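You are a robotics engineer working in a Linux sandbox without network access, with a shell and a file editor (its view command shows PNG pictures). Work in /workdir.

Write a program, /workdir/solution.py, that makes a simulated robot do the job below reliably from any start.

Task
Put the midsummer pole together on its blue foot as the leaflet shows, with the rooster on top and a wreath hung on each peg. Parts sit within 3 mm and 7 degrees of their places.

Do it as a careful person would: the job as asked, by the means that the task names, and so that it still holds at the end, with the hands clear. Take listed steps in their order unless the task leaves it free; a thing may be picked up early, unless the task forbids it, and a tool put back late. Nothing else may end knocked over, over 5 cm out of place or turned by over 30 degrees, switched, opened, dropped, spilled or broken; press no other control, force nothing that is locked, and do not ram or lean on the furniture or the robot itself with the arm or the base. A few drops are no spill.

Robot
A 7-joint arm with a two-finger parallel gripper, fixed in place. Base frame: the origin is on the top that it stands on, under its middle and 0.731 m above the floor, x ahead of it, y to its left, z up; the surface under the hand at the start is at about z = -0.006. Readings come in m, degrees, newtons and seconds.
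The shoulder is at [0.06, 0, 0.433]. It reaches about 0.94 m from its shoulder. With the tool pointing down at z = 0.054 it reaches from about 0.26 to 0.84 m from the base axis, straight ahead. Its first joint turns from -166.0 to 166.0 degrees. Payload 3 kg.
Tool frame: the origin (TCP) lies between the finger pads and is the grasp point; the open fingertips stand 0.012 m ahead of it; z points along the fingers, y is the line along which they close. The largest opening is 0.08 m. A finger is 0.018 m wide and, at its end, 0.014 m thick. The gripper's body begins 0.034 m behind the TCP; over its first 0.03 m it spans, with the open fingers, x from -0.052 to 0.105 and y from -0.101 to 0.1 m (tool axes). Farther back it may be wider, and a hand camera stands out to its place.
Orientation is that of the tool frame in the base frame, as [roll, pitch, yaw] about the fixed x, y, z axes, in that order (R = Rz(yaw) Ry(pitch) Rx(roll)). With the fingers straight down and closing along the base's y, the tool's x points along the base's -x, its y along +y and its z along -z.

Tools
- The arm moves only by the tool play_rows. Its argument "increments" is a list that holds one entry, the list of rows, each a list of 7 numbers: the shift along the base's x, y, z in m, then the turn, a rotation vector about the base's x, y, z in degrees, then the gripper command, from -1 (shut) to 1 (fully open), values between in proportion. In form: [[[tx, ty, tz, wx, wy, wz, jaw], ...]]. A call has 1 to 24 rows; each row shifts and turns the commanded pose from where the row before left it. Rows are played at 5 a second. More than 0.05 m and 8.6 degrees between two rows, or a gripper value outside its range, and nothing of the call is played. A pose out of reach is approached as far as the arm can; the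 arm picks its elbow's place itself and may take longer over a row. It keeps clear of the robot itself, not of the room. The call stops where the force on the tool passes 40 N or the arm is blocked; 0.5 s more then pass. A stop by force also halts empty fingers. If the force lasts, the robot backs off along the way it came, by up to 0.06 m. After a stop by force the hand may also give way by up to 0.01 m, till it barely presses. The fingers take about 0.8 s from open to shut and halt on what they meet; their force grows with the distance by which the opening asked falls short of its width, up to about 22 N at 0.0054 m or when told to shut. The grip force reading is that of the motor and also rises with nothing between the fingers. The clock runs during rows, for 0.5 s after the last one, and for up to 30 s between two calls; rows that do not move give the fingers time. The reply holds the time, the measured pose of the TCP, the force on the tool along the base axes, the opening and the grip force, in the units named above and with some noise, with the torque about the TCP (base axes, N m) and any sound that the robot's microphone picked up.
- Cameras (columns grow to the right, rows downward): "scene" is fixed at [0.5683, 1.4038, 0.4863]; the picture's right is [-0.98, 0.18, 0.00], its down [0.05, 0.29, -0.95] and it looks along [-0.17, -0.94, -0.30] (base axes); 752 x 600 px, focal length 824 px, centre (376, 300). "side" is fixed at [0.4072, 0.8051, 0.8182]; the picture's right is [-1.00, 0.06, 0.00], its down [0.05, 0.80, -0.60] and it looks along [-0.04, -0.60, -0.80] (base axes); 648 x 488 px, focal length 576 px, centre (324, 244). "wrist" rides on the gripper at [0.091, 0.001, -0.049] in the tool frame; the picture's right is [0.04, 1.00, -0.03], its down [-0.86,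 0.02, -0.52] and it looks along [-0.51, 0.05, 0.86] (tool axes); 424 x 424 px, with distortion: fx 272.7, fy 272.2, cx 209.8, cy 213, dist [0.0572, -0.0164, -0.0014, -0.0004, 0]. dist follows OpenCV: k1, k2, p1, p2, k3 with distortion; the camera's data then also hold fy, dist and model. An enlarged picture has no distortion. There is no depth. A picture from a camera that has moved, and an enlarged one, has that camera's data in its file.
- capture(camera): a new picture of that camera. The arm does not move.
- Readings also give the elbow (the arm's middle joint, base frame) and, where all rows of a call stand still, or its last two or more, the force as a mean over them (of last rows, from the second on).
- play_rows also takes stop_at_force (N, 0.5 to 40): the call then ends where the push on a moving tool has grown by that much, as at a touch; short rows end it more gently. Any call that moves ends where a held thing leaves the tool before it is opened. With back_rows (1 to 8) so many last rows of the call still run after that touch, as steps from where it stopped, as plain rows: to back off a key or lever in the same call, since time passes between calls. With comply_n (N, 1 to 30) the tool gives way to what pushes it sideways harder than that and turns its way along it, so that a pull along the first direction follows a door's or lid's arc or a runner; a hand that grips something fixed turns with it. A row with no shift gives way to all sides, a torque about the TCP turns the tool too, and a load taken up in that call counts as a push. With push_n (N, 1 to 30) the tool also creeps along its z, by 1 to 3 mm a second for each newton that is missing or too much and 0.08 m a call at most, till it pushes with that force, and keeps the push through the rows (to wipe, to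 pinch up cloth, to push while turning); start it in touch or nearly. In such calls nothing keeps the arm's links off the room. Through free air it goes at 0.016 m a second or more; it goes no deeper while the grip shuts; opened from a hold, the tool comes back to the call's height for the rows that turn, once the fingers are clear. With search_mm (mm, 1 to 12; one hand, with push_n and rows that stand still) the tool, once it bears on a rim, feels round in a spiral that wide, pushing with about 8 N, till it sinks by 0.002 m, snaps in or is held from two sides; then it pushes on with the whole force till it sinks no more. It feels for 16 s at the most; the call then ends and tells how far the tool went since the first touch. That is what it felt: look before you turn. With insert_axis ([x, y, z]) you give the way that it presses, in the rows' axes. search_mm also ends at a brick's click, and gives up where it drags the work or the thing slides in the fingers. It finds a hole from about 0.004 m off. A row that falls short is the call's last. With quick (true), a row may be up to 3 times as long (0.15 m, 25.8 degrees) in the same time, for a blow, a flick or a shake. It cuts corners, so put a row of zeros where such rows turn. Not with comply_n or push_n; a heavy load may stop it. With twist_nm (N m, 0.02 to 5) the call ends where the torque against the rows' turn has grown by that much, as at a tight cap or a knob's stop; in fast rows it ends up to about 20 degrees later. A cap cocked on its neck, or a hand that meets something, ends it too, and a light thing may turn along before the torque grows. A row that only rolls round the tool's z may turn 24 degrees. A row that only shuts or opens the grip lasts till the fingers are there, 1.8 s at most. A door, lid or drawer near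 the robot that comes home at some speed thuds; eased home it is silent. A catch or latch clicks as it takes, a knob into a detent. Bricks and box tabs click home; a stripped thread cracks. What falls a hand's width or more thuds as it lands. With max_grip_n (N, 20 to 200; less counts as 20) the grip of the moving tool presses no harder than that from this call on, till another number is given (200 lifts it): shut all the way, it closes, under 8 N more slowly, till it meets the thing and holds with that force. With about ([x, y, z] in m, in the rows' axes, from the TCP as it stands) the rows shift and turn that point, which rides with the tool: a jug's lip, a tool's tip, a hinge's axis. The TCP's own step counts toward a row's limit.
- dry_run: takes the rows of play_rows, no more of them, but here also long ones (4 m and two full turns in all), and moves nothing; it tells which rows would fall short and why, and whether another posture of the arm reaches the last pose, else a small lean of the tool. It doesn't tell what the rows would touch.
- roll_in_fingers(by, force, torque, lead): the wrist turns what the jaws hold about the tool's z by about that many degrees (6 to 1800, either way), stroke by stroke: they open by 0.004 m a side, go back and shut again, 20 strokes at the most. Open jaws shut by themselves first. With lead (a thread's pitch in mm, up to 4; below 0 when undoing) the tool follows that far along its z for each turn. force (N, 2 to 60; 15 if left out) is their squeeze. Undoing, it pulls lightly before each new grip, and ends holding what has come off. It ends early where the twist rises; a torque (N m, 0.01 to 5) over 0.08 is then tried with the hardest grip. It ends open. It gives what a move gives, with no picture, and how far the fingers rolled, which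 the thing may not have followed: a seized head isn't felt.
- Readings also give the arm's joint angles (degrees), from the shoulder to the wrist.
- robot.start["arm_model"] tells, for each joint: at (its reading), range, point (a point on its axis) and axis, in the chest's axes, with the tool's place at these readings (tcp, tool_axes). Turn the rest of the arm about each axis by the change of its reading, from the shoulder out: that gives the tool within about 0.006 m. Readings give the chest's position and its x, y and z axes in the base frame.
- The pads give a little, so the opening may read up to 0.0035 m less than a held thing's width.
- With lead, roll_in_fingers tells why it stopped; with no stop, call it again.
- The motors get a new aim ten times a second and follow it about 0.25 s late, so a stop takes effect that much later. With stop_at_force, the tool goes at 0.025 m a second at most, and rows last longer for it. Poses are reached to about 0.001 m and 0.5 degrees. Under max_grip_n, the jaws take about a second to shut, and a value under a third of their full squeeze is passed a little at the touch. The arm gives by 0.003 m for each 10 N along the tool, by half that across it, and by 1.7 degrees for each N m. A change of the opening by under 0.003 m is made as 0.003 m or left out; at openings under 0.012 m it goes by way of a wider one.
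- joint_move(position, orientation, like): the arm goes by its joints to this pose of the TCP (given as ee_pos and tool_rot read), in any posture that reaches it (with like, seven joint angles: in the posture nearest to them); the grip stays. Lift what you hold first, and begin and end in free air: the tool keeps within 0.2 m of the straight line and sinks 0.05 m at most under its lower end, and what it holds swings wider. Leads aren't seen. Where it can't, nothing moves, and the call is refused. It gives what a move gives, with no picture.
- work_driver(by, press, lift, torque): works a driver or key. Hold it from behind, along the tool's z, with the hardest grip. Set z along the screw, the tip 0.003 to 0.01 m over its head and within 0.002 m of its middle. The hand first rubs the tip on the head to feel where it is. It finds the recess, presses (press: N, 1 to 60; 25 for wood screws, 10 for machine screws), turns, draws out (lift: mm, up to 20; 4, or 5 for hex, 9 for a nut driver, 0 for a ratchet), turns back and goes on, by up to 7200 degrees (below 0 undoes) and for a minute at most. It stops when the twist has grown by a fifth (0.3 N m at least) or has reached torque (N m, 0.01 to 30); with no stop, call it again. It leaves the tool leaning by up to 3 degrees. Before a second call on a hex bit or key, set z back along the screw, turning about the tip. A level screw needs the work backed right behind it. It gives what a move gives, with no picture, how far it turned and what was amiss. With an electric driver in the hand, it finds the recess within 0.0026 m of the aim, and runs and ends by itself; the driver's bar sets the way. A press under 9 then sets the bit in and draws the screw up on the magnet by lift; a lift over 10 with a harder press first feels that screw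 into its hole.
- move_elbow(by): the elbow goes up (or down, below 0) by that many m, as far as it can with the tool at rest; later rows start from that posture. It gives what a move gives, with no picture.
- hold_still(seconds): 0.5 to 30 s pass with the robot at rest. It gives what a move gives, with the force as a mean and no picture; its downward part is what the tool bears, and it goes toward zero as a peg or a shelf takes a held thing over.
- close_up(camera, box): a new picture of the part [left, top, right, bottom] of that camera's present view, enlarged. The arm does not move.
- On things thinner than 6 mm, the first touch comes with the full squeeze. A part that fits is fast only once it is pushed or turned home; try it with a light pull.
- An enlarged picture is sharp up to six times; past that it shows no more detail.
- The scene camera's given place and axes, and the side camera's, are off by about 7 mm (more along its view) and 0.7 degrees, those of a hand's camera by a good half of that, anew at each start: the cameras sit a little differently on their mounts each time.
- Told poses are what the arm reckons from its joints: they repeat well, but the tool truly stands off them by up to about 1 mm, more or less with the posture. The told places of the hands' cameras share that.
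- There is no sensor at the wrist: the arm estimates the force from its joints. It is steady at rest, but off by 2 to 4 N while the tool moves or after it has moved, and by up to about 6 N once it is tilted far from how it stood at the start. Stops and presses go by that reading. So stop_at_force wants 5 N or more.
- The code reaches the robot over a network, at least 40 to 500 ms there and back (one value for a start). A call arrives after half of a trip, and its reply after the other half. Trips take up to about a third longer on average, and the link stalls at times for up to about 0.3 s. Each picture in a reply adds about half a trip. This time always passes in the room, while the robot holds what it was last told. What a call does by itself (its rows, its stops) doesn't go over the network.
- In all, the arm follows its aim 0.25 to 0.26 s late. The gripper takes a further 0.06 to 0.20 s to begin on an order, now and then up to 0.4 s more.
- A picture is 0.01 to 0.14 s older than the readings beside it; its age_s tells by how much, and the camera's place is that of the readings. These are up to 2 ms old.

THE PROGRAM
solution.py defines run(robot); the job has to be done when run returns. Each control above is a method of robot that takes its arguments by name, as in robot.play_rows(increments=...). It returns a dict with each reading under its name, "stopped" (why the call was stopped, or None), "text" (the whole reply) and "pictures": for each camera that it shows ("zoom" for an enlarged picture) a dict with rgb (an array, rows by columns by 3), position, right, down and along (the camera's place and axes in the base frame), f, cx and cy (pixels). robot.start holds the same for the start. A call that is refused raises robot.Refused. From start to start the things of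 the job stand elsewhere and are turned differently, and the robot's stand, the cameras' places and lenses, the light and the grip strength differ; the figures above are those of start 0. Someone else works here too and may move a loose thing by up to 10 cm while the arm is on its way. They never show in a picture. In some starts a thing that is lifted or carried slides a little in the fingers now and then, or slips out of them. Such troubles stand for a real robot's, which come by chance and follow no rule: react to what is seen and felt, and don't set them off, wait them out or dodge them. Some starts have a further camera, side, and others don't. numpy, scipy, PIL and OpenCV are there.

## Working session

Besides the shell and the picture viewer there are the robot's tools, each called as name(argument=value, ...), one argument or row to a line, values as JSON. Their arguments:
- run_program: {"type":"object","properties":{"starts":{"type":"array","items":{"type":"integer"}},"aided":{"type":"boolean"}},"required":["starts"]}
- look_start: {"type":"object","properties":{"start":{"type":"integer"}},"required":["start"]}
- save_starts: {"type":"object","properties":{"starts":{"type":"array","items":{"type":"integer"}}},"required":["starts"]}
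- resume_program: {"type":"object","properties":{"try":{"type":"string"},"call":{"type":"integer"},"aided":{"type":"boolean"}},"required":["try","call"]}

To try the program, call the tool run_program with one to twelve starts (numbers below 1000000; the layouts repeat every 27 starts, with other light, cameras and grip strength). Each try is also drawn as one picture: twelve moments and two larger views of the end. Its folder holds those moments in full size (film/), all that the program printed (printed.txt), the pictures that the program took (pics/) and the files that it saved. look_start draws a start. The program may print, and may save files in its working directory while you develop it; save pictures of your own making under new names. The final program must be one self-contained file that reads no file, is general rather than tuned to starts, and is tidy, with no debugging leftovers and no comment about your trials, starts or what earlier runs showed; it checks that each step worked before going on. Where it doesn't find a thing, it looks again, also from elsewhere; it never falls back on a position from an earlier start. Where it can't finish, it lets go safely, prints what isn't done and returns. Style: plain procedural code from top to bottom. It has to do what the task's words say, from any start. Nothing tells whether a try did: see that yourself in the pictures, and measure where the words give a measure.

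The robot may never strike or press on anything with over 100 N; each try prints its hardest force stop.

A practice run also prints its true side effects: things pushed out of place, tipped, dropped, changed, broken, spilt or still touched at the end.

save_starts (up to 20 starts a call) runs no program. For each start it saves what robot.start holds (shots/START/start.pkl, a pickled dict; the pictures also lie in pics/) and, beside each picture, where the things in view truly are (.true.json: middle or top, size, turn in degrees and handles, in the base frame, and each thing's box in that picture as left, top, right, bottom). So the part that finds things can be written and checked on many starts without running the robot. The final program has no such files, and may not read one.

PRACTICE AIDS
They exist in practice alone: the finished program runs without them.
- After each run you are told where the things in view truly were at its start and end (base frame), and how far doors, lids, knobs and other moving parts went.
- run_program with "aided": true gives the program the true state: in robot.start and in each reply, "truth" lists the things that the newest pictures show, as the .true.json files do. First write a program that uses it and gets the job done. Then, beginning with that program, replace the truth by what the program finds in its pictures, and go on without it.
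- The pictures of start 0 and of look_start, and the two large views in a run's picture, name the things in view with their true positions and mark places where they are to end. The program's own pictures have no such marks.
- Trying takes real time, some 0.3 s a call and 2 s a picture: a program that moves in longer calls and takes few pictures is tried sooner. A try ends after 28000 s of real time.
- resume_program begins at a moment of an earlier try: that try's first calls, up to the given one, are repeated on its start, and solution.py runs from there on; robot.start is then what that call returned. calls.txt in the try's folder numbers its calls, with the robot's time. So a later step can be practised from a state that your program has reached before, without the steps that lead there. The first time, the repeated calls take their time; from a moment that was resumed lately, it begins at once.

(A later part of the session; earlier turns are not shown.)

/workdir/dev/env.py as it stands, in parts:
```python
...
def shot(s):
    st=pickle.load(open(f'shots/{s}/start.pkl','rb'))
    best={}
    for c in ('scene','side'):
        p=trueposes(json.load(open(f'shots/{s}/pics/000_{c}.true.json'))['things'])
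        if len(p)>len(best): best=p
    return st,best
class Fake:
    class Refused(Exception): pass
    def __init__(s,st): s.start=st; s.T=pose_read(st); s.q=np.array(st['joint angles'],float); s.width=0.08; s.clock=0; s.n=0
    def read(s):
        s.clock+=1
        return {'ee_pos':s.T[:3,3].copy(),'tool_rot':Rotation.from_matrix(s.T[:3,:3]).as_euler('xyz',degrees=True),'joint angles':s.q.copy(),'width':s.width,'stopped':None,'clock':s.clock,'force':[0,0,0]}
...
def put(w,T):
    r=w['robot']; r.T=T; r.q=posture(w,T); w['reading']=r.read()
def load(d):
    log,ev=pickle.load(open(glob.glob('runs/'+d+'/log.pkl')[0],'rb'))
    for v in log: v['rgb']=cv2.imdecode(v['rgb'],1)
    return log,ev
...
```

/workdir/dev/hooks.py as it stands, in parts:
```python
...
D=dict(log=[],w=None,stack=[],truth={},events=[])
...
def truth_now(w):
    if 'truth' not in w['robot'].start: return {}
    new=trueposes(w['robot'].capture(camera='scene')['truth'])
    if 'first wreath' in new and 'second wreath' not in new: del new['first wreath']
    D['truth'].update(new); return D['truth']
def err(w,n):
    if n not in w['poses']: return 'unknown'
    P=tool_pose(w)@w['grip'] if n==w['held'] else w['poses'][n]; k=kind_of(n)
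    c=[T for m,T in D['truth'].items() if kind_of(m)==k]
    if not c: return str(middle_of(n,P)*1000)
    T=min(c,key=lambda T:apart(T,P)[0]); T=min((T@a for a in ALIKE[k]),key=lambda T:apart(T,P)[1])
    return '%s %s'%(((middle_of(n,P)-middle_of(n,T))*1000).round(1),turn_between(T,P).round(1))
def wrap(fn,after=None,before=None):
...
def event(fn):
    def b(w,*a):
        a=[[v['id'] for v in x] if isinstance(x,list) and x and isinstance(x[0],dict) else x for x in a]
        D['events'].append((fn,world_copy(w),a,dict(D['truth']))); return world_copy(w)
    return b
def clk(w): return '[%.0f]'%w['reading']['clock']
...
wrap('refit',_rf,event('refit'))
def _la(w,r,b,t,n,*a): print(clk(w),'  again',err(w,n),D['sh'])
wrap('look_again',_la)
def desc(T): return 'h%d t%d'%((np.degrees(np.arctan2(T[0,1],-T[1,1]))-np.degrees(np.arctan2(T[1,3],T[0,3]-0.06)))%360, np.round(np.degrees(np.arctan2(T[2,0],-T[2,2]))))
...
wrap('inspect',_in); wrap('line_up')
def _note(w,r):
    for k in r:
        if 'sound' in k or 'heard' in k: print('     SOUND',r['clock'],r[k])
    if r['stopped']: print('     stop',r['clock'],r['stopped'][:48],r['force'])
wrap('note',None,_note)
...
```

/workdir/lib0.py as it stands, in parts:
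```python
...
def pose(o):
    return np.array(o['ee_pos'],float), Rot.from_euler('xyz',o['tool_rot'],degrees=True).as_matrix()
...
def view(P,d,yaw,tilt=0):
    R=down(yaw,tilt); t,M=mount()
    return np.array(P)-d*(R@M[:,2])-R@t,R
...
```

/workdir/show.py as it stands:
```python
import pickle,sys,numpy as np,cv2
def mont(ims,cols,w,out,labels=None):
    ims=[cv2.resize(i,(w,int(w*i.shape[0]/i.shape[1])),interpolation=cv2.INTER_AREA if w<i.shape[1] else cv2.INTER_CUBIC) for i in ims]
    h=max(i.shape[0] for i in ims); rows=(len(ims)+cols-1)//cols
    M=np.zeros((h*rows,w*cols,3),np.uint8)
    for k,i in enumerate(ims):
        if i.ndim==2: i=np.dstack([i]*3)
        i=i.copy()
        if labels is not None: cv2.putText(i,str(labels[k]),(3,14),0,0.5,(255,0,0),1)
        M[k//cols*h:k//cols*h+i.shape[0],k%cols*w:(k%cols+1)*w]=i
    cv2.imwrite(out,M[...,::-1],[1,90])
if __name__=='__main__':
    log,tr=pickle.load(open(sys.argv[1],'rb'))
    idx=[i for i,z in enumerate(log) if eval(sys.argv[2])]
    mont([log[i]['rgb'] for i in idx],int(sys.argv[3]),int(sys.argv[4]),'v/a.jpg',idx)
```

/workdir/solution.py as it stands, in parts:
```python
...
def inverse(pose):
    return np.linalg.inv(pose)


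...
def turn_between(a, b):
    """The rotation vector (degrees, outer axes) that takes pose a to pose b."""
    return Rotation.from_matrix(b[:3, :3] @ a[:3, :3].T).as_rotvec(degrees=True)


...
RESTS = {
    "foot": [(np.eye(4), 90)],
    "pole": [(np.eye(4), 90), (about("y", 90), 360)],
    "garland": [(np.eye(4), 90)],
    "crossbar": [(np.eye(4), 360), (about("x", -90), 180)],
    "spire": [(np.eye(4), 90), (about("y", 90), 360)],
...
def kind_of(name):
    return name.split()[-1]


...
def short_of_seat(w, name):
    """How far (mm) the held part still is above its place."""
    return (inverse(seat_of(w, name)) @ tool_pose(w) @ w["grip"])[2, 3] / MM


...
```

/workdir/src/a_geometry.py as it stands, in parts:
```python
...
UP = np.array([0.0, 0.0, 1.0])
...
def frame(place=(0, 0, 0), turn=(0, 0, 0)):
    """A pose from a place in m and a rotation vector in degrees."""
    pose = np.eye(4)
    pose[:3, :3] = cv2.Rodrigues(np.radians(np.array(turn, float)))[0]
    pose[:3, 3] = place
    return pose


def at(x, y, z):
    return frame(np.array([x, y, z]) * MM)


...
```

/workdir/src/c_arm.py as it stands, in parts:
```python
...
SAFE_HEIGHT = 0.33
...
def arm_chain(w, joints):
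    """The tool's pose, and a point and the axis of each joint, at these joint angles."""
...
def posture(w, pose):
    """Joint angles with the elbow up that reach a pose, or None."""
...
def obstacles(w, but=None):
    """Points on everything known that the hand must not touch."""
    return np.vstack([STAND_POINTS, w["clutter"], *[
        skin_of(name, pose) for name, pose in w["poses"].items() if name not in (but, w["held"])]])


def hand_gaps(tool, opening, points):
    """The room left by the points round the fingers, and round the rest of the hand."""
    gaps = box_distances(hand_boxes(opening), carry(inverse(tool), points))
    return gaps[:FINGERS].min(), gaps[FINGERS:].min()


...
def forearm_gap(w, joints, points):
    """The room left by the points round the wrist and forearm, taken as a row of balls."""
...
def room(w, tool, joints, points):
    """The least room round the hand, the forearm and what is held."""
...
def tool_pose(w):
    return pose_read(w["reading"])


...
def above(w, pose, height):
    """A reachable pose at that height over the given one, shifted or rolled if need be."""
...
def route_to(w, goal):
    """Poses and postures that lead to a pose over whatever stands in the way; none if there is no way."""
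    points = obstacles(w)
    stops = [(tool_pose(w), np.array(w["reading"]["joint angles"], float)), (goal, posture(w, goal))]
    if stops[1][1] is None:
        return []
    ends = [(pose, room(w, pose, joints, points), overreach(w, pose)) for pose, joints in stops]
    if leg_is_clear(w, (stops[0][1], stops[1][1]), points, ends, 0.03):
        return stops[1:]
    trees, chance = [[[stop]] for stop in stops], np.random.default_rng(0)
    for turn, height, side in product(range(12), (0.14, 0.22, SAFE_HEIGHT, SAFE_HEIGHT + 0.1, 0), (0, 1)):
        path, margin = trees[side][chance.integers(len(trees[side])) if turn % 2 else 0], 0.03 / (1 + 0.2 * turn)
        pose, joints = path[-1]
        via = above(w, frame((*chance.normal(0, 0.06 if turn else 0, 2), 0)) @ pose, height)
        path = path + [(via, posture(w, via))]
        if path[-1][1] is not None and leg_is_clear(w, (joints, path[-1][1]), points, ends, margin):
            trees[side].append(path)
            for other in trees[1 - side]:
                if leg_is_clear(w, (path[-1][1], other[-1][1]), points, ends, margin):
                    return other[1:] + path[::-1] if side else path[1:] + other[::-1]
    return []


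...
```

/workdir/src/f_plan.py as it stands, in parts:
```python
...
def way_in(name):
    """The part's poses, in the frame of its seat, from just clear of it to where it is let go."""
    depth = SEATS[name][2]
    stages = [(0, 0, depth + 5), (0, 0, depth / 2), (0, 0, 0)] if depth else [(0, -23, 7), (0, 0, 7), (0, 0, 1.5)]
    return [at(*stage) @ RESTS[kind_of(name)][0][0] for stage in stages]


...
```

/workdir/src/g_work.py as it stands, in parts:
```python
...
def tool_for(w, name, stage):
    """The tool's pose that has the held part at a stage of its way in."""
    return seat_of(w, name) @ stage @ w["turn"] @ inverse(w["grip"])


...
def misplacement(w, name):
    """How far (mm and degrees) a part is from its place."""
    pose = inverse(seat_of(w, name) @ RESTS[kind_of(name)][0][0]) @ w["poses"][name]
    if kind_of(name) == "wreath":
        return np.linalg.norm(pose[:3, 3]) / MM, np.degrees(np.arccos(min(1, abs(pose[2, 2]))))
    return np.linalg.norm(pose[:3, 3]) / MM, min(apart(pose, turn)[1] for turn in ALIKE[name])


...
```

```bash
cd /workdir && python3 - <<'E'
p='src/c_arm.py'; s=open(p).read()
a=s.index('    trees, chance'); b=s.index('        path = path + ')
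s=s[:a]+'''    trees, chance = [[[stop]] for stop in stops], np.random.default_rng(0)
    for turn, height, side in product(range(30), (0.14, 0.22, SAFE_HEIGHT, SAFE_HEIGHT + 0.1, 0, 0.09), (0, 1)):
        path = trees[side][chance.integers(len(trees[side])) if turn % 2 else 0]
        (pose, joints), margin = path[-1], max(0.008, 0.03 - 0.003 * turn)
        x, y, angle = chance.normal(0, (0.04, 0.04, 20)) * (turn > 0)
        via = frame(pose[:3, 3] + (x, y, 0), UP * angle) @ frame(-pose[:3, 3]) @ pose
        via = above(w, via, height)
'''+s[b:]
s=s.replace("for other in trees[1 - side]:","for other in trees[1 - side][:6]:")
open(p,'w').write(s)
E
cat > dev/t13.py <<'E'
exec(open('dev/env.py').read())
for s in (11,25,23,13,22,14):
    w,goal=pickle.load(open('v/nr%d.pkl'%s,'rb')); w['robot']=Fake(shot(s)[0]); t=time.time()
    r=route_to(w,goal); print(s,[(p[:3,3]*1000).round() for p,q in r],time.time()-t)
E
python3 - < dev/t13.py
```

```text
11 [array([211., 208.,  56.]), array([426., 165., 330.]), array([426., 165., 210.])] 2.295034646987915
25 [array([ 226., -142.,   56.]), array([ 301., -298.,  220.]), array([ 344., -239.,  220.]), array([ 367., -195.,  212.])] 5.085222959518433
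23 [array([ 253., -103.,   56.]), array([257., -56.,  56.]), array([ 405., -278.,  430.]), array([ 419., -266.,  430.]), array([ 375., -253.,  217.])] 8.416865110397339
13 [array([ 450., -313.,  220.]), array([ 506., -267.,  430.]), array([269., -70., 140.]), array([322., -44., 140.]), array([ 372., -105.,  140.]), array([ 372., -105.,  128.])] 3.2450504302978516
22 [array([  39., -696.,  430.]), array([ 118., -345.,  220.]), array([  84., -348.,  145.]), array([  84., -348.,  145.])] 5.58361029624939
14 [array([ 244., -105.,   65.]), array([ 371., -187.,  430.]), array([ 371., -187.,  209.])] 1.7444820404052734
```

```bash
cd /workdir && python3 - <<'E'
p='dev/hooks.py'; s=open(p).read()
a=s.index('def _mj'); b=s.index('def _note')
s=s[:a]+'''def r1(v): return str(np.round(v,1)+0).replace('  ',' ')
def _ss(w,r,b,t,view,*a): D['ss']=D.get('ss','')+' %s%s%.2f'%(view['camera'][0],r1(r[0][:3,3]*1000),r[1])
wrap('shift_of_stack',_ss); wrap('sight_stack',None,event('sight_stack'))
def _sg(w,r,b,t,n,views):
    g0,g1=b['grip'],w['grip']; print(clk(w),'  e%d'%(len(D['events'])-1),'grip',r1((g1[:3,3]-g0[:3,3])*1000),r1(turn_between(g0,g1)),*r,D.pop('ss',''))
wrap('sight_grip',_sg,event('sight_grip'))
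def _in(w,r,b,t,names,*a):
    tr=truth_now(w); n=names[-1]; print(clk(w),'  e%d'%(len(D['events'])-1),'inspect err',err(w,n),' '.join('%s%s'%(m[:2],r[m])+('%.1f/%.0f'%misplacement(w,m) if m!='foot' else '') for m in names))
    if tr: print('      true:',' '.join('%s%s%d'%(m[:2],((inverse(frame(tr['foot'][:3,3]-w['poses']['foot'][:3,3])@w['poses']['foot'])@tr[m])[:3,3]*1000).round(0).astype(int),turn_between(w['poses']['foot']@RESTS[kind_of(m)][0][0],tr[m])[2]) for m in tr if m!='foot' and (kind_of(m)==kind_of(n) or n=='second wreath')))
wrap('inspect',_in,event('inspect')); wrap('line_up')
'''+s[b:]
s=s.replace("a=[[v['id'] for v in x] if isinstance(x,list) and x and isinstance(x[0],dict) else x for x in a]","a=[[v['id'] for v in x] if isinstance(x,list) and x and isinstance(x[0],dict) else {c:v['id'] for c,v in x.items()} if isinstance(x,dict) else x for x in a]")
s=s.replace("print('     stop',r['clock'],r['stopped'][:48],r['force'])","print('     stop',r['clock'],r['stopped'][:16] if 'changed' in r['stopped'] else r['stopped'],r['force'],'short %.1f'%short_of_seat({**w,'reading':r},w['held']) if w['held'] else '')")
s=s.replace("def _la(w,r,b,t,n,*a): print(clk(w),'  again',err(w,n),D['sh'])","def _la(w,r,b,t,n,*a):\n    if D['sh'].min()<0.55: print(clk(w),'  again',err(w,n),D['sh'])")
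open(p,'w').write(s)
E
cat src/*.py dev/hooks.py > solution.py && python3 -c "import solution"
```

```text
(no output)
```

run_program(
  starts=[4,0],
  aided=true,
)

```text
start 4: the program ran to its end; ended at 579 s after 354 calls; force stops 1, the hardest at 40 N; side effects: wj wreath b is still touched; picture: runs/013_start4/film.png
truly, at the start (base frame, m): pole foot middle [0.045, -0.454, 0.016], turned -110.0 degrees; leafy pole middle [0.138, -0.329, 0.078], turned -90.0 degrees; spoked garland middle [0.173, -0.233, 0.003], turned -171.0 degrees; leafy crossbar middle [0.031, -0.273, 0.004], turned -71.0 degrees; pole spire middle [0.077, -0.727, 0.028], turned 128.0 degrees; gilt rooster middle [0.14, -0.677, 0.017], turned 82.0 degrees; flower wreath middle [0.006, -0.606, 0.022], turned 85.0 degrees; flower wreath middle [0.017, -0.692, 0.022], turned 89.0 degrees; midsummer pole board middle [0.07, -0.463, 0.003], turned -95.0 degrees; midsummer pole leaflet middle [0.387, -0.537, 0.123], turned -93.0 degrees
truly, at the end (base frame, m): pole foot middle [0.068, -0.477, 0.016], turned -79.0 degrees; leafy pole middle [0.068, -0.477, 0.09], turned 11.0 degrees; spoked garland middle [0.068, -0.476, 0.09], turned -89.0 degrees; leafy crossbar middle [0.057, -0.478, 0.146], turned -82.0 degrees; pole spire middle [0.068, -0.477, 0.185], turned 12.0 degrees; gilt rooster middle [0.068, -0.476, 0.224], turned -97.0 degrees; flower wreath middle [-0.009, -0.391, 0.001], turned -18.0 degrees; flower wreath middle [-0.035, -0.482, 0.137], turned -118.0 degrees; midsummer pole board middle [0.07, -0.463, 0.003], turned -95.0 degrees; midsummer pole leaflet middle [0.387, -0.537, 0.123], turned -93.0 degrees
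truly, parts that move: disc player play key slides from 0 (shut) to 2 (open) mm: -0 at the start, -0 to -0 on the way, -0 at the end; disc player lid turns from 0 (shut) to 75 (open) degrees: -0 at the start, -0 to -0 on the way, -0 at the end
0 ga[0.8 0.8]0.9/1 cr[0.81 0.8 ]0.8/1
      true: cr[  1   1 142]0
[322] locate spire [-0.1  0.5 -0.1] [-0. -0. -1.] [0.86 0.85] cpu 1
[322]   plan 0.1 h215 t0 h71 t1 [-0. -0. 40.] cpu 0
[341]   picked, width 11.6 [-0.9  0.1  1.1] [  0.2   0.  -11.3]
[348]   e28 grip [ 2.1 -0.8 0.7] [ 0.1 5.2 -1.2] 27 [0.45 0.44]  w[0.4 0.3 0. ]0.85 s[-2.8 -2.7 2. ]0.75
[356]   e29 grip [-0.8 0.3 -0.7] [-0.5 -2.6 -3.3] 27 [0.65 0.61] 
     stop 370.2 stopped in row 8 [-0.6, 0.7, 0.9] short -0.2
[384]   e30 inspect err [-0.9  0.2  0.7] [-0.6  0.7 -5.4] fo[0.85 0.77] po[0.83 0.  ]0.4/0 ga[0.78 0.77]0.4/1 cr[0.89 0.88]0.9/1 sp[0.77 0.72]1.1/1
      true: sp[  0   0 157]96
[393] locate rooster [-0.5 -0.   0.6] [-0.   0.  -0.4] [0.64 0.74] cpu 1
[393]   plan 3.0 h164 t0 h342 t1 [ 0.  0. 28.] cpu 1
[411]   picked, width 11.9 [-0.5  0.2  0.8] [ 0.1 -0.   0.4]
[419]   e35 grip [-1.4 -0.4 0.8] [ 0. -0.3 -0.2] 1 [0.76 0.73]  w[ 0. -0.7 0.3]0.77 s[-0.7 -2.  1.7]0.72
[426]   e36 grip [ 0.8 -0.1 -0.4] [0. 0.3 0.3] 1 [0.75 0.71] 
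     stop 437.9 stopped in row 1 [-3.2, -0.2, 1.5] short -1.4
[452]   e37 inspect err [-0.4  0.1  0.6] [ 0.7 -0.3 -0.9] fo[0.73 0.84] po[0.   0.87]0.4/0 ga[0.8  0.78]0.8/1 cr[0.86 0.78]0.6/1 sp[0.65 0.72]0.8/0 ro[0.73 0.61]0.9/0
      true: ro[  1   0 207]1
[464] locate first wreath [0.4 1.  1.8] [-1.8 -1.4 -0.6] [0.7  0.75] cpu 1
[464]   plan 6.2 h359 t-13 h160 t0 [-29.6   1.9   0. ] cpu 3
[492]   picked, width 8.6 [0.  0.9 1.1] [-2.1 -1.1 -0.8]
[503]   e42 grip [ 1. -0.6 -0.7] [ 0.9 -0.7 0.5] 1 [0.83 0.87]  w[-1.7 -1.  0.4]0.87 s[-0.8 -4.3 1.6]0.71
[509]   e43 grip [0.1 0.1 0.1] [ 0.1 -0.4 -0.1] 1 [0.83 0.88] 
[534]   e44 inspect err [ 7.7 -3.2 -0.9] [ 0.6  3.8 -1.4] fo[0.62 0.74] po[0.  0.8]0.3/0 ga[0.66 0.77]0.8/3 cr[0.73 0.77]0.5/8 sp[0.65 0.62]0.7/0 ro[0.57 0.44]0.7/1 fi[0.15 0.09]1.7/5
      true: fi[-68 -20 135]-2 se[233  58  26]-160
[544] locate second wreath [-0.9  0.7  1.8] [ 3.3 -0.  -0.8] [0.82 0.74] cpu 1
[544]   plan 4.6 h1 t-3 h159 t59 [21.35  9.72  0.  ] cpu 1
[567]   picked, width 8.9 [-0.5 -0.1  0.9] [3.9 0.1 0.1]
     stop 573.0 the force on the tool passed its limit at 40 N (the readings are from after the stop); the commanded pose is now the measured one [-1.9, -2.1, -1.5] short -19.0
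a move fell short (the force on the tool passed its limit at 40 N (the readings are from after the stop); the commanded pose is now the measured one)
     SOUND 574.4 thud
the foot is not where it was
the foot is not where it was
the foot is not where it was

start 0: the program ran to its end; ended at 656 s after 380 calls; force stops 0; side effects: none; picture: runs/013_start0/film.png
truly, at the start (base frame, m): pole foot middle [0.419, 0.272, 0.02], turned -117.0 degrees; leafy pole middle [0.516, 0.367, 0.081], turned -114.0 degrees; spoked garland middle [0.624, 0.449, 0.007], turned -147.0 degrees; leafy crossbar middle [0.47, 0.448, 0.007], turned 66.0 degrees; pole spire middle [0.277, 0.053, 0.031], turned -40.0 degrees; gilt rooster middle [0.327, 0.131, 0.021], turned 17.0 degrees; flower wreath middle [0.297, 0.167, 0.026], turned 46.0 degrees; flower wreath middle [0.222, 0.106, 0.026], turned 54.0 degrees; midsummer pole leaflet middle [0.623, 0.013, 0.126], turned -122.0 degrees; midsummer pole board middle [0.404, 0.27, 0.007], turned -126.0 degrees; stack of papers middle [0.413, -0.32, 0.241], turned -130.0 degrees; blue folder middle [0.411, -0.321, 0.255], turned -129.0 degrees; black folder middle [0.415, -0.319, 0.228], turned -130.0 degrees; disc player play key middle [0.857, 0.184, 0.034], slid to -0.0 (shut 0.0, open 0.002); stack of papers middle [0.414, -0.319, 0.215], turned -131.0 degrees
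truly, at the end (base frame, m): pole foot middle [0.42, 0.271, 0.02], turned -117.0 degrees; leafy pole middle [0.42, 0.271, 0.093], turned 153.0 degrees; spoked garland middle [0.421, 0.272, 0.094], turned 63.0 degrees; leafy crossbar middle [0.431, 0.267, 0.149], turned 67.0 degrees; pole spire middle [0.42, 0.272, 0.188], turned -114.0 degrees; gilt rooster middle [0.42, 0.271, 0.228], turned 67.0 degrees; flower wreath middle [0.414, 0.205, 0.134], turned -112.0 degrees; flower wreath middle [0.464, 0.323, 0.134], turned 52.0 degrees; midsummer pole board middle [0.405, 0.27, 0.007], turned -126.0 degrees; midsummer pole leaflet middle [0.623, 0.013, 0.126], turned -122.0 degrees; pocket diary middle [0.743, 0.349, 0.002], turned -119.0 degrees
truly, parts that move: disc player play key slides from 0 (shut) to 2 (open) mm: -0 at the start, -0 to -0 on the way, -0 at the end; disc player lid turns from 0 (shut) to 75 (open) degrees: -0 at the start, -0 to -0 on the way, -0 at the end
15 h146 t14 [ 0.9   0.52 39.86] cpu 0
[347]   picked, width 11.9 [-0.4  0.5  1.4] [-0.1 -0.1  5. ]
[354]   e28 grip [ 0.1 -0.1 -0.5] [-0.2 0.3 1.1] 1 [0.87 0.86]  w[ 1.2 -0.2 -0.3]0.87 s[-0.2 2.9 1.8]0.81
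[360]   e29 grip [-0.2 0.  0.3] [-0.2 0.3 0.5] 1 [0.92 0.85] 
     stop 371.8 stopped in row 9 [-0.7, -1.1, 1.4] short 0.6
[386]   e30 inspect err [-0.5 -0.4  0.8] [0.  0.1 2.1] fo[0.71 0.77] po[0.   0.48]0.8/0 ga[0.75 0.75]2.0/0 cr[0.88 0.85]2.5/0 sp[0.82 0.86]0.5/0
      true: sp[  0  -1 156]177
[396] locate rooster [ 0.1 -0.2  0.3] [ 0.   0.  -0.3] [0.57 0.67] cpu 1
[396]   plan 1.5 h170 t0 h206 t0 [ 0.   0.  32.5] cpu 0
[416]   picked, width 11.9 [0.3 0.1 1.1] [-0.   0.2 -0.3]
[432]   e35 grip [ 0.6 -0.1 -0.8] [ 0.1 1.2 -0.2] 1 [0.71 0.68]  w[0.3 0.4 0.2]0.86 s[0.8 1.6 1.1]0.76
[439]   e36 grip [-0.2 -0.1 0.2] [ 0.2 0.3 -0.1] 1 [0.73 0.68] 
     stop 451.3 stopped in row 9 [-0.1, -0.2, 1.0] short 0.6
[466]   e37 inspect err [-0.8 -0.8 -0.3] [-0.4  0.3  0.1] fo[0.78 0.81] po[0.   0.73]1.7/0 ga[0.79 0.75]1.5/0 cr[0.82 0.84]2.3/0 sp[0.72 0.84]0.8/0 ro[0.8 0.6]0.5/1
      true: ro[  1  -1 207]0
[479] locate first wreath [-1.  -0.8  1.9] [ 0.8 -1.1 -0.8] [0.8  0.78] cpu 1
[479]   plan 2.9 h189 t-1 h34 t60 [21.35  9.72 -0.  ] cpu 0
[506]   picked, width 8.8 [-0.5 -1.3  2.3] [ 1.6 -1.6  0.3]
[518]   e42 grip [ 2.1 0.2 -1.3] [-0.3 1.8 -0.1] 1 [0.72 0.78]  w[-0.9 -1.2 1.8]0.84 s[ 0.9 -0.5 -3.6]0.61
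[524]   e43 grip [-0.1 0. -0.1] [ 0.1 1.6 -0.2] 1 [0.77 0.81] 
[554]   e44 inspect err [-0.4 -1.1 -0. ] [ 2.7 -0.6 -0.1] fo[0.75 0.79] po[0.82 0.  ]0.4/0 ga[0.75 0.79]1.0/1 cr[0.83 0.83]2.0/3 sp[0.56 0.69]0.5/0 ro[0.54 0.64]0.9/2 fi[0.81 0.82]2.1/1
      true: fi[-67 -20 131]179 se[-237  101   26]-9
[567] locate second wreath [ 0.4 -0.4  1.6] [ 0.5 -0.  -0.3] [0.77 0.7 ] cpu 1
[567]   plan 10.2 h359 t-29 h5 t-41 [23.29 -2.24  0.35] cpu 7
[591]   again [ 0.3 -0.4  2.1] [ 2.3 -1.2 -0.2] [0.78 0.7  0.69 0.52]
[599]   picked, width 11.2 [ 6.3 -4.7  7.5] [ 1.9 -1.7 18.5]
[616]   e49 grip [ 1.8 -2.1 5.7] [3.1 1.4 2.4] 27 [0.81 0.69]  w[ 0.8 -1.6 2.1]0.85 s[-1.4 -4.5 -0.1]0.85
[625]   e50 grip [ 0.2 -0.2 0.3] [0.7 0.9 0. ] 27 [0.   0.74] 
[654]   e51 inspect err [-1.1 -1.1  0. ] [ 1.2 -0.8  0.3] fo[0.7  0.73] po[0.87 0.  ]0.5/0 ga[0.74 0.83]1.7/1 cr[0.77 0.76]1.9/4 sp[0.59 0.  ]0.5/0 ro[0.46 0.75]0.8/1 fi[0.8  0.84]0.6/1 se[0.73 0.72]1.4/15
      true: po[ 0  0 11]89 ga[ 1  0 87]0 cr[  1  -1 141]3 sp[  1   0 156]-177 ro[  1   0 207]3 fi[-62 -24 134]-175 se[ 66 -16 134]-11
```

```bash
cd /workdir && head -c 3000 runs/013_start4/printed.txt; echo; echo ------; head -c 3000 runs/013_start0/printed.txt; echo; tail -22 runs/013_start4/calls.txt | cut -c1-250
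```

```text
[46] recognise True cpu 4 foo[-0.1  0.1  0.2] cro[ 1.6  3.3 -0.3] spi[-1.1  1.2 -0.3] fir[-0.6  0.2  1.2] sec[-1.1 -0.3  1.2] pol[ 0.4  0.2 -0.3] gar[1.9 0.7 0.2] roo[-1.6 -0.8  0.2]
[69] bearings ['scene', 'wrist'] fix [3.28 1.89 0.53] [-0.18  0.38  0.6 ] foot [-0.2  0.   0.5] [-0.   0.  -0.7] cpu 10
facing cpu 15
[91] locate pole [-0.7  0.3  0.3] [-0.1 -0.1 -0.8] [0.77 0.82] cpu 1
[91]   plan 0.1 h345 t0 h71 t0 [ -0.  -0. 147.] cpu 0
[114]   picked, width 8.4 [-0.4  0.7  1.4] [ 0.1 -0.2  0.2]
[123]   e7 grip [ 0.1 -0.1 -0.4] [-0.1 -0.3 0. ] 1 [0.86 0.8 ]  w[ 0.3 -0.4 0. ]0.90 s[-1.6 -1.8 1.4]0.85
[130]   e8 grip [ 0.1 0. -0.3] [0. 0. 0.1] 1 [0.88 0.8 ] 
     stop 142.4 stopped in row 7 [-1.7, 1.4, 0.8] short 1.4
[157]   e9 inspect err [ 0.  -0.   0.6] [-0.2 -0.6 -0.7] fo[0.82 0.67] po[0.86 0.86]0.9/1
      true: po[ 0 -1 12]90
[168] locate garland [ 0.2 -0.5  0.7] [ 0.   0.  -0.7] [0.7  0.71] cpu 1
[168]   plan 7.7 h102 t45 h191 t45 [-1.24  2.14 15.46] cpu 1
[192]   picked, width 53.5 [-2.3 -2.1  1.4] [-0.1 -0.2  6.2]
[197]   e14 grip [ 1.8 -0.5 1.8] [-4.1 -0.8 4.7] 1 [0.83 0.75]  w[-0.6 -1.  0.1]0.62 s[ 0.9 -0.9 1.1]0.88
[204]   e15 grip [ 0.3 -0.1 -0.1] [-0.2 0.4 0.3] 1 [0.84 0.78] 
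     stop 225.5 stopped in row 9 [-1.4, 0.2, 2.3] short 0.5
[239]   e16 inspect err [-0.5  0.6  1.1] [ 0.2 -0.3 -1. ] fo[0.88 0.72] po[0.82 0.75]0.7/0 ga[0.78 0.75]0.6/0
      true: ga[ 1  0 87]0
[247] locate crossbar [0.4 0.3 0.1] [ 0.1  0.  -0.4] [0.82 0.81] cpu 1
[247]   plan 0.4 h202 t0 h161 t0 [-0. -0. 14.] cpu 0
[272]   picked, width 17.5 [-0.2 -0.4  1.2] [ 0.1 -0.2 -0.6]
[277]   e21 grip [ 0.5 0.3 -0.5] [-0.2 0. -0.5] 27 [0.6  0.57]  w[-0.3 0.7 -0.3]0.65 s[-0.4 -0.9 0.1]0.88
[286]   e22 grip [-0.1 -0.5 0.7] [0. 0.3 0.4] 1 [0.81 0.79] 
     stop 299.7 stopped in row 9 [-2.3, 0.1, 1.1] short 0.3
[313]   e23 inspect err [-0.2  0.4  0.9] [-0.4 -0.6 -0.7] fo[0.76 0.88] po[0.83 0.83]0.4/0 ga[0.8 0.8]0.9/1 cr[0.81 0.8 ]0.8/1
      true: cr[  1   1 142]0
[322] locate spire [-0.1  0.5 -0.1] [-0. -0. -1.] [0.86 0.85] cpu 1
[322]   plan 0.1 h215 t0 h71 t1 [-0. -0. 40.] cpu 0
[341]   picked, width 11.6 [-0.9  0.1  1.1] [  0.2   0.  -11.3]
[348]   e28 grip [ 2.1 -0.8 0.7] [ 0.1 5.2 -1.2] 27 [0.45 0.44]  w[0.4 0.3 0. ]0.85 s[-2.8 -2.7 2. ]0.75
[356]   e29 grip [-0.8 0.3 -0.7] [-0.5 -2.6 -3.3] 27 [0.65 0.61] 
     stop 370.2 stopped in row 8 [-0.6, 0.7, 0.9] short -0.2
[384]   e30 inspect err [-0.9  0.2  0.7] [-0.6  0.7 -5.4] fo[0.85 0.77] po[0.83 0.  ]0.4/0 ga[0.78 0.77]0.4/1 cr[0.89 0.88]0.9/1 sp[0.77 0.72]1.1/1
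      true: sp[  0   0 157]96
[393] locate rooster [-0.5 -0.   0.6] [-0.   0.  -0.4] [0.64 0.74] cpu 1
[393]   plan 3.0 h164 t0 h342 t1 [ 0.  0. 28.] cpu 1
[411]   picked, width 11.9 [-0.5  0.2  0.8] [ 0.1 -0.   0.4]
[419]   e35 grip [-1.4 -0.4 0.8] [ 0. -0.3 -0.2] 1 [0.76 0.73]  w[ 0. -0.7 0.3]0.77 s[-0.7 -2.  1.7]0.72
[426]   e36 grip [ 0.8 -0.1 -0.4] [0. 0.3 0.3] 1 [0.75 0.71] 
     stop 437.9 stopped in row 1 [-3.2, -0.2, 1.5] short -1.4
[452]   e37 inspect 
------
[44] recognise True cpu 4 foo[-0.8 -0.9  0.1] cro[-1.5 -0.5  0.6] spi[ 0.4 -0.6  0.6] fir[-0.6 -1.1  1.1] sec[-0.6 -1.6  1.1] gar[ 1.3 -0.5  0.1] pol[-1.1 -1.1  0.6] roo[-0.5 -1.9  0.1]
[73] bearings ['scene', 'wrist'] fix [ 0.49 -2.96 -0.02] [ 0.46  0.18 -0.13] foot [-0.6 -0.9  0.3] [ 0.  -0.   0.3] cpu 9
facing cpu 25
[106] locate pole [-1.  -0.1  1.2] [-0.1  0.1  0.2] [0.77 0.84] cpu 1
[106]   plan 0.1 h207 t0 h116 t0 [  0.   0. 147.] cpu 0
[125]   picked, width 8.5 [-0.3 -0.6  1.4] [-0.1  0.1  0.2]
[129]   e7 grip [-0.3 -0.4 -0.5] [0.1 0. 0.1] 1 [0.84 0.84]  w[ 0. -0.4 0.2]0.82 s[0.2 1.2 0. ]0.85
[135]   e8 grip [-0.2 0.  0.5] [0. 0.1 0. ] 1 [0.79 0.85] 
     stop 148.2 stopped in row 7 [0.1, -0.9, 0.6] short 0.8
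[163]   e9 inspect err [-0.1 -0.9  1.7] [-0.3  0.3  0.2] fo[0.79 0.79] po[0.86 0.87]1.0/0
      true: po[ 0  0 11]89
[172] locate garland [ 0.1 -0.4  0.5] [-0.   0.  -0.2] [0.73 0.74] cpu 1
[172]   plan 7.6 h294 t45 h146 t45 [-1.24  2.14 15.46] cpu 1
[194]   picked, width 55.8 [-1.   0.1  2. ] [-0.1  0.2 -0.5]
[202]   e14 grip [ 0.3 0. -0.4] [ 0.3 -0.4 -0.3] 1 [0.72 0.77]  w[1.1 0.8 0. ]0.90 s[-0.9 0.7 1.9]0.88
[209]   e15 grip [ 0.1 -0.1 0. ] [0.4 0.2 0.5] 1 [0.7  0.79] 
     stop 229.4 stopped in row 7 [1.4, -1.6, 2.4] short 0.6
[245]   e16 inspect err [-0.5 -1.   0.7] [-0.2  0.1  0.5] fo[0.76 0.83] po[0.86 0.82]0.7/0 ga[0.74 0.8 ]0.7/0
      true: ga[ 1  0 87]0
[254] locate crossbar [-0.6 -1.6  1.1] [ 0.  -0.  -0.3] [0.85 0.74] cpu 1
[254]   plan 0.5 h197 t0 h206 t0 [ 0.  0. 14.] cpu 0
[273]   picked, width 17.7 [-0.6 -0.3  1.3] [-0.2 -0.3 -0.2]
[278]   e21 grip [ 0.  0.1 -0.5] [-0.1 0.2 -0.1] 1 [0.74 0.79]  w[0.6 0. 0.3]0.79 s[ 0.8 0.8 -0.1]0.87
[285]   e22 grip [ 0.1 -0.4 -0.3] [-0.2 0.2 0.5] 1 [0.74 0.66] 
     stop 298.4 stopped in row 8 [0.2, -1.1, 1.1] short 0.6
[314]   e23 inspect err [-0.7 -0.4  1.4] [-0.6 -0.7  0.4] fo[0.75 0.79] po[0.91 0.84]0.6/0 ga[0.72 0.76]0.7/0 cr[0.82 0.76]0.2/1
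      true: cr[  0   0 141]0
[325] locate spire [-0.9  0.2  1. ] [-0.   0.1 -0.3] [0.83 0.85] cpu 1
[325]   plan 0.4 h245 t15 h146 t14 [ 0.9   0.52 39.86] cpu 0
[347]   picked, width 11.9 [-0.4  0.5  1.4] [-0.1 -0.1  5. ]
[354]   e28 grip [ 0.1 -0.1 -0.5] [-0.2 0.3 1.1] 1 [0.87 0.86]  w[ 1.2 -0.2 -0.3]0.87 s[-0.2 2.9 1.8]0.81
[360]   e29 grip [-0.2 0.  0.3] [-0.2 0.3 0.5] 1 [0.92 0.85] 
     stop 371.8 stopped in row 9 [-0.7, -1.1, 1.4] short 0.6
[386]   e30 inspect err [-0.5 -0.4  0.8] [0.  0.1 2.1] fo[0.71 0.77] po[0.   0.48]0.8/0 ga[0.75 0.75]2.0/0 cr[0.88 0.85]2.5/0 sp[0.82 0.86]0.5/0
      true: sp[  0  -1 156]177
[396] locate rooster [ 0.1 -0.2  0.3] [ 0.   0.  -0.3] [0.57 0.67] cpu 1
[396]   plan 1.5 h170 t0 h206 t0 [ 0.   0.  32.5] cpu 0
[416]   picked, width 11.9 [0.3 0.1 1.1] [-0.   0.2 -0.3]
[432]   e35 grip [ 0.6 -0.1 -0.8] [ 0.1 1.2 -0.2] 1 [0.71 0.68]  w[0.3 0.4 0.2]0.86 s[0.8 1.6 1.1]0.76
[439]   e36 grip [-0.2 -0.1 0.2] [ 0.2 0.3 -0.1] 1 [0.73 0.68] 
     stop 451.3 stopped in row 9 [-0.1, -0.2, 1.0] short 0.6
[466]   e37 in
333 552.2 s joint_move
334 552.5 s close_up
335 554.1 s play_rows
336 555.3 s play_rows
337 558.5 s play_rows
338 558.8 s close_up
339 560.2 s play_rows
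340 561.4 s play_rows
341 562.5 s play_rows
342 564.1 s play_rows
343 566.9 s play_rows
344 567.2 s capture
345 568.7 s joint_move
346 573.0 s joint_move
347 574.4 s joint_move
348 576.3 s joint_move
349 576.6 s close_up
350 577.1 s close_up
351 577.6 s close_up
352 578.1 s close_up
353 578.6 s close_up
354 579.1 s close_up
```

View /workdir/runs/013_start4/film.png

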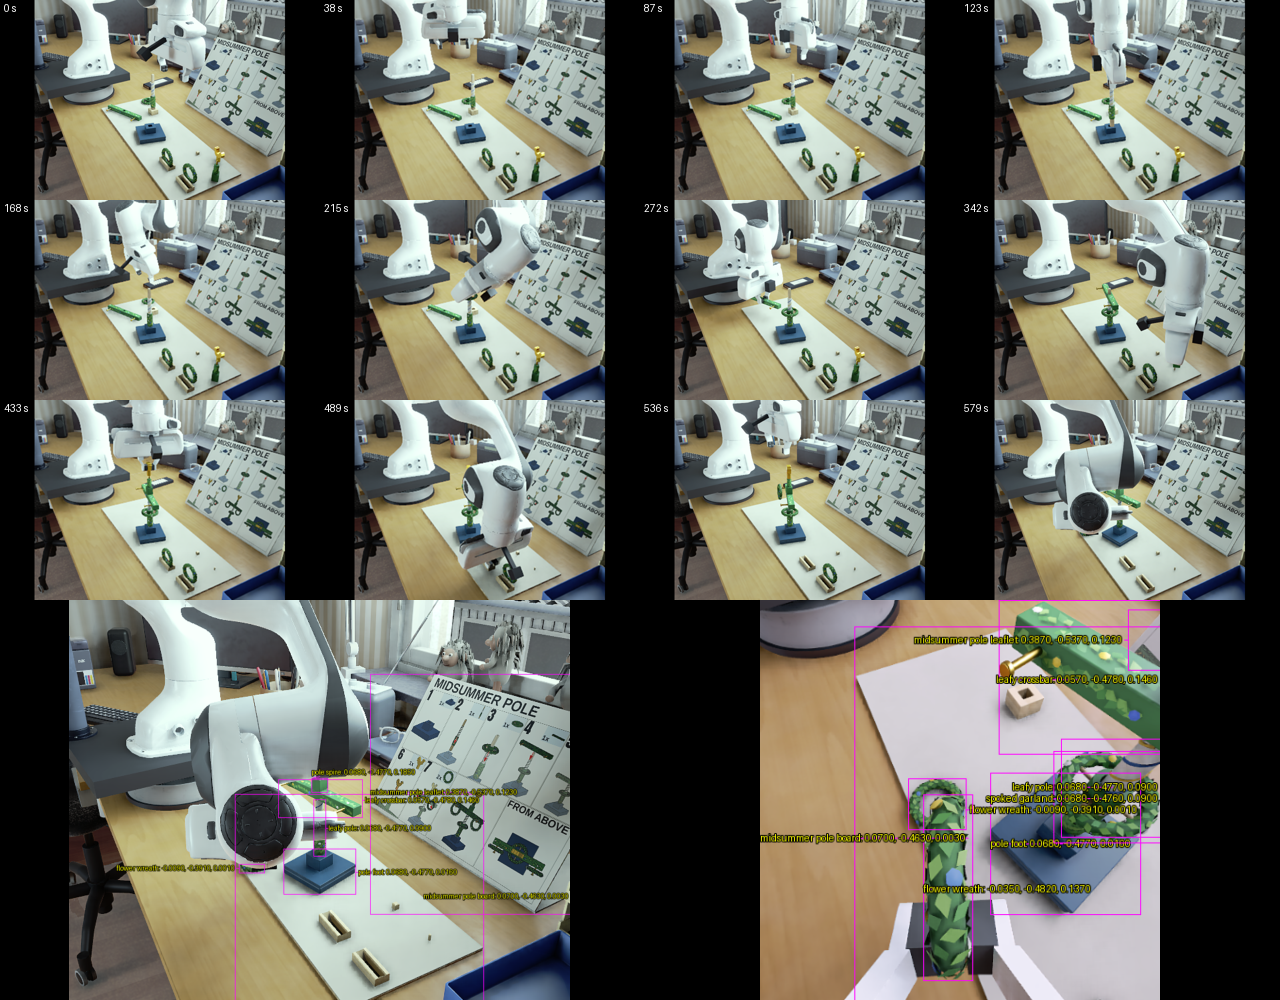

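```bash
cd /workdir && cat > dev/t13.py <<'E'
exec(open('dev/env.py').read())
log,ev=load('013_start4')
print([(i,e[0]) for i,e in enumerate(ev)][-8:])
w=[e for e in ev if e[0]=='refit'][-1][1]; w2=ev[-1][1]
w['robot']=Fake(shot(4)[0]); T=frame(UP*0.05)@tool_pose(w); print(w['reading']); w['robot'].width=0.009; put(w,T)
for k in('held','grip','turn'): w[k]=w2[k]
n='second wreath'; goal=tool_for(w,n,at(0,-15,0)@way_in(n)[0]); r=route_to(w,goal); pts=obstacles(w)
print(w2['reading'])
r=[(T,w['reading']['joint angles'])]+r
for p,q in r: print(p[:3,3],q)
for (a,qa),(b,qb) in zip(r,r[1:]):
    print([int(1000*room(w,arm_chain(w,q)[0],q,pts)) for q in np.linspace(qa,qb,15)])
    print([int(1000*arm_chain(w,q)[0][2,3]) for q in np.linspace(qa,qb,15)])
    out=[]
    for t in np.linspace(0,1,15):
        P=frame(a[:3,3]*(1-t)+b[:3,3]*t,t*turn_between(a,b))@frame(-a[:3,3])@a; q=posture(w,P); out.append(None if q is None else int(1000*room(w,P,q,pts)))
    print('cart',out)
E
python3 - < dev/t13.py
```

```text
[(43, 'sight_grip'), (44, 'inspect'), (45, 'refit'), (46, 'refit'), (47, 'refit'), (48, 'sight_stack'), (49, 'sight_stack'), (50, 'sight_stack')]
{'ee_pos': [0.0171, -0.6714, 0.0347], 'tool_rot': [179.8, 3.8, -91.9], 'width': 0.023, 'clock': 558.5, 'joint angles': [-93.8, 60.2, 0.2, 85.7, -0.7, 37.9, -181.2]}
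{'ee_pos': [-0.0447, -0.4991, 0.1243], 'tool_rot': [179.8, -59.3, 62.2], 'width': 0.0089, 'clock': 576.3, 'joint angles': [-104.7, 58.6, -2.1, 78.0, 11.7, 102.2, 7.2]}
[ 0.02 -0.67  0.08] [ -93.6    53.32   -0.01   89.98   -0.48   40.49 -181.34]
[ 0.02 -0.67  0.14] [ -93.6    46.54   -0.01   92.92   -0.45   44.34 -181.38]
[-0.04 -0.5   0.12] [-106.49   58.31    0.15   78.43   10.36  101.63    8.09]
[35, 39, 43, 47, 51, 55, 59, 63, 67, 71, 75, 79, 82, 85, 88]
[84, 88, 92, 96, 100, 104, 108, 112, 116, 120, 124, 128, 132, 136, 140]
cart [35, 39, 43, 47, 51, 55, 59, 63, 67, 71, 75, 79, 82, 85, 88]
[88, 82, 74, 68, 50, 35, 28, 26, 25, 24, 23, 20, 18, 17, 18]
[140, 132, 125, 119, 115, 111, 108, 107, 106, 107, 108, 111, 115, 119, 124]
cart [88, 83, None, None, None, 37, 34, 38, 30, 21, 1, -4, -4, 3, 18]
```

```bash
cd /workdir && cat > solution.py <<'E'
def run(robot):
    print(robot.start['text'])
    for c in ('scene','side','wrist'):
        try: robot.capture(camera=c)
        except robot.Refused as e: print(e)
E
```

```text
(no output)
```

resume_program(
  try="013_start4",
  call=346,
  aided=true,
)

```text
start 4: the program ran to its end; ended at 574 s after 3 calls; force stops 1, the hardest at 40 N; side effects: wj wreath b is still touched; wj pole bar is still touched; picture: runs/014_start4/film.png
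truly, at the start (base frame, m): pole foot middle [0.045, -0.454, 0.016], turned -110.0 degrees; leafy pole middle [0.138, -0.329, 0.078], turned -90.0 degrees; spoked garland middle [0.173, -0.233, 0.003], turned -171.0 degrees; leafy crossbar middle [0.031, -0.273, 0.004], turned -71.0 degrees; pole spire middle [0.077, -0.727, 0.028], turned 128.0 degrees; gilt rooster middle [0.14, -0.677, 0.017], turned 82.0 degrees; flower wreath middle [0.006, -0.606, 0.022], turned 85.0 degrees; flower wreath middle [0.017, -0.692, 0.022], turned 89.0 degrees; midsummer pole board middle [0.07, -0.463, 0.003], turned -95.0 degrees; midsummer pole leaflet middle [0.387, -0.537, 0.123], turned -93.0 degrees
truly, at the end (base frame, m): pole foot middle [0.068, -0.474, 0.022], turned -79.0 degrees; leafy pole middle [0.066, -0.459, 0.094], turned 11.0 degrees; spoked garland middle [0.065, -0.459, 0.095], turned -84.0 degrees; leafy crossbar middle [0.053, -0.449, 0.151], turned -79.0 degrees; pole spire middle [0.064, -0.437, 0.188], turned 10.0 degrees; gilt rooster middle [0.066, -0.424, 0.226], turned -98.0 degrees; flower wreath middle [-0.009, -0.391, 0.001], turned -18.0 degrees; flower wreath middle [-0.05, -0.549, 0.112], turned -46.0 degrees; midsummer pole board middle [0.07, -0.463, 0.003], turned -95.0 degrees; in tray middle [0.116, -0.931, 0.013], turned -95.0 degrees; midsummer pole leaflet middle [0.387, -0.537, 0.123], turned -93.0 degrees
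truly, parts that move: disc player play key slides from 0 (shut) to 2 (open) mm: -0 at the start, -0 to -0 on the way, -0 at the end; disc player lid turns from 0 (shut) to 75 (open) degrees: -0 at the start, -0 to -0 on the way, -0 at the end
clock: 573.0
ee_pos: [-0.0346, -0.5651, 0.109]
tool_rot: [178.9, -34.4, 133.6]
force: [-1.9, -2.1, -1.5]
torque: [0.09, -0.16, -0.55]
width: 0.0089
finger_force: 38.1
joint angles: [-78.9, 48.3, -15.8, 98.0, -12.9, 61.1, -36.5]
elbow: [0.0939, -0.288, 0.584]
chest position: [0.0001, -0.0001, 0.433]
chest axes: [[1.0, 0.0, 0.0], [0.0, 1.0, 0.0], [0.0, 0.0, 1.0]]
stops so far: 1, the hardest at 40 N
stopped: the force on the tool passed its limit at 40 N (the readings are from after the stop); the commanded pose is now the measured one
```

```bash
cd /workdir && cat >> dev/t13.py <<'E'
for q in np.linspace(qa,qb,11):
    T=arm_chain(w,q)[0]; print(T[:3,3]*1000,Rotation.from_matrix(T[:3,:3]).as_euler('xyz',degrees=True),np.array(hand_gaps(T,0.009,pts))*1000,round(1000*forearm_gap(w,q,pts)))
q=np.array([-78.9, 48.3, -15.8, 98.0, -12.9, 61.1, -36.5]); T=arm_chain(w,q)[0]; print(T[:3,3]*1000,np.array(hand_gaps(T,0.009,pts))*1000,round(1000*forearm_gap(w,q,pts)))
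E
python3 - < dev/t13.py | tail -12; python3 -c "
import pickle;print(pickle.load(open('/workdir/shots/4/start.pkl','rb'))['arm_model'])"
```

```text
[  17.1  -671.33  140.01] [179.8   3.8 -91.9] [100.    97.54] 112
[   5.35 -654.16  129.49] [ 177.6     8.94 -113.08] [100.    80.99] 114
[  -4.84 -636.31  120.94] [ 172.05   12.48 -134.69] [89.13 71.35] 115
[ -13.54 -618.06  114.39] [ 164.19   12.87 -156.46] [70.73 47.27] 117
[ -20.86 -599.68  109.89] [ 155.79    9.24 -177.41] [55.94 30.28] 120
[ -26.91 -581.41  107.44] [148.68   1.63 163.44] [44.85 26.61] 124
[ -31.85 -563.48  107.02] [144.1   -9.19 146.29] [35.65 25.09] 128
[ -35.89 -546.1   108.61] [142.82 -22.17 130.35] [26.35 23.81] 133
[ -39.2  -529.45  112.16] [145.97 -36.18 113.84] [20.19 22.51] 139
[ -42.02 -513.68  117.59] [156.35 -49.59  93.2 ] [17.62 21.17] 145
[ -44.59 -498.91  124.81] [179.46 -59.13  62.3 ] [18.81 20.41] 147
[ -34.21 -565.67  109.7 ] [27.78 -2.2 ] 66
{'at': [-88.49, 15.19, -0.44, 128.92, 0.19, 35.9, -89.02], 'range': [[-164.0, 164.0], [-99.0, 99.0], [-164.0, 164.0], [6.0, 174.0], [-164.0, 164.0], [-33.0, 179.0], [-209.0, 119.0]], 'point': [[0.06, 0.0, 0.0], [0.06, 0.0, 0.0], [0.0622, -0.0828, 0.305], [0.0636, -0.1624, 0.2834], [0.0686, -0.4543, 0.0207], [0.0686, -0.4543, 0.0207], [0.0701, -0.5423, -0.0863]], 'axis': [[0.0, 0.0, 1.0], [0.9997, 0.0263, 0.0], [0.0069, -0.2619, 0.9651], [0.9998, 0.0189, -0.002], [0.0095, -0.5862, -0.8101], [0.9999, 0.0162, 0.0], [0.0, 0.0001, -1.0]], 'slides': [False, False, False, False, False, False, False], 'tcp': [0.0701, -0.5422, -0.1863], 'tool_axes': [[-1.0, 0.0009, 0.0], [0.0009, 1.0, 0.0001], [0.0, 0.0001, -1.0]]}
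```

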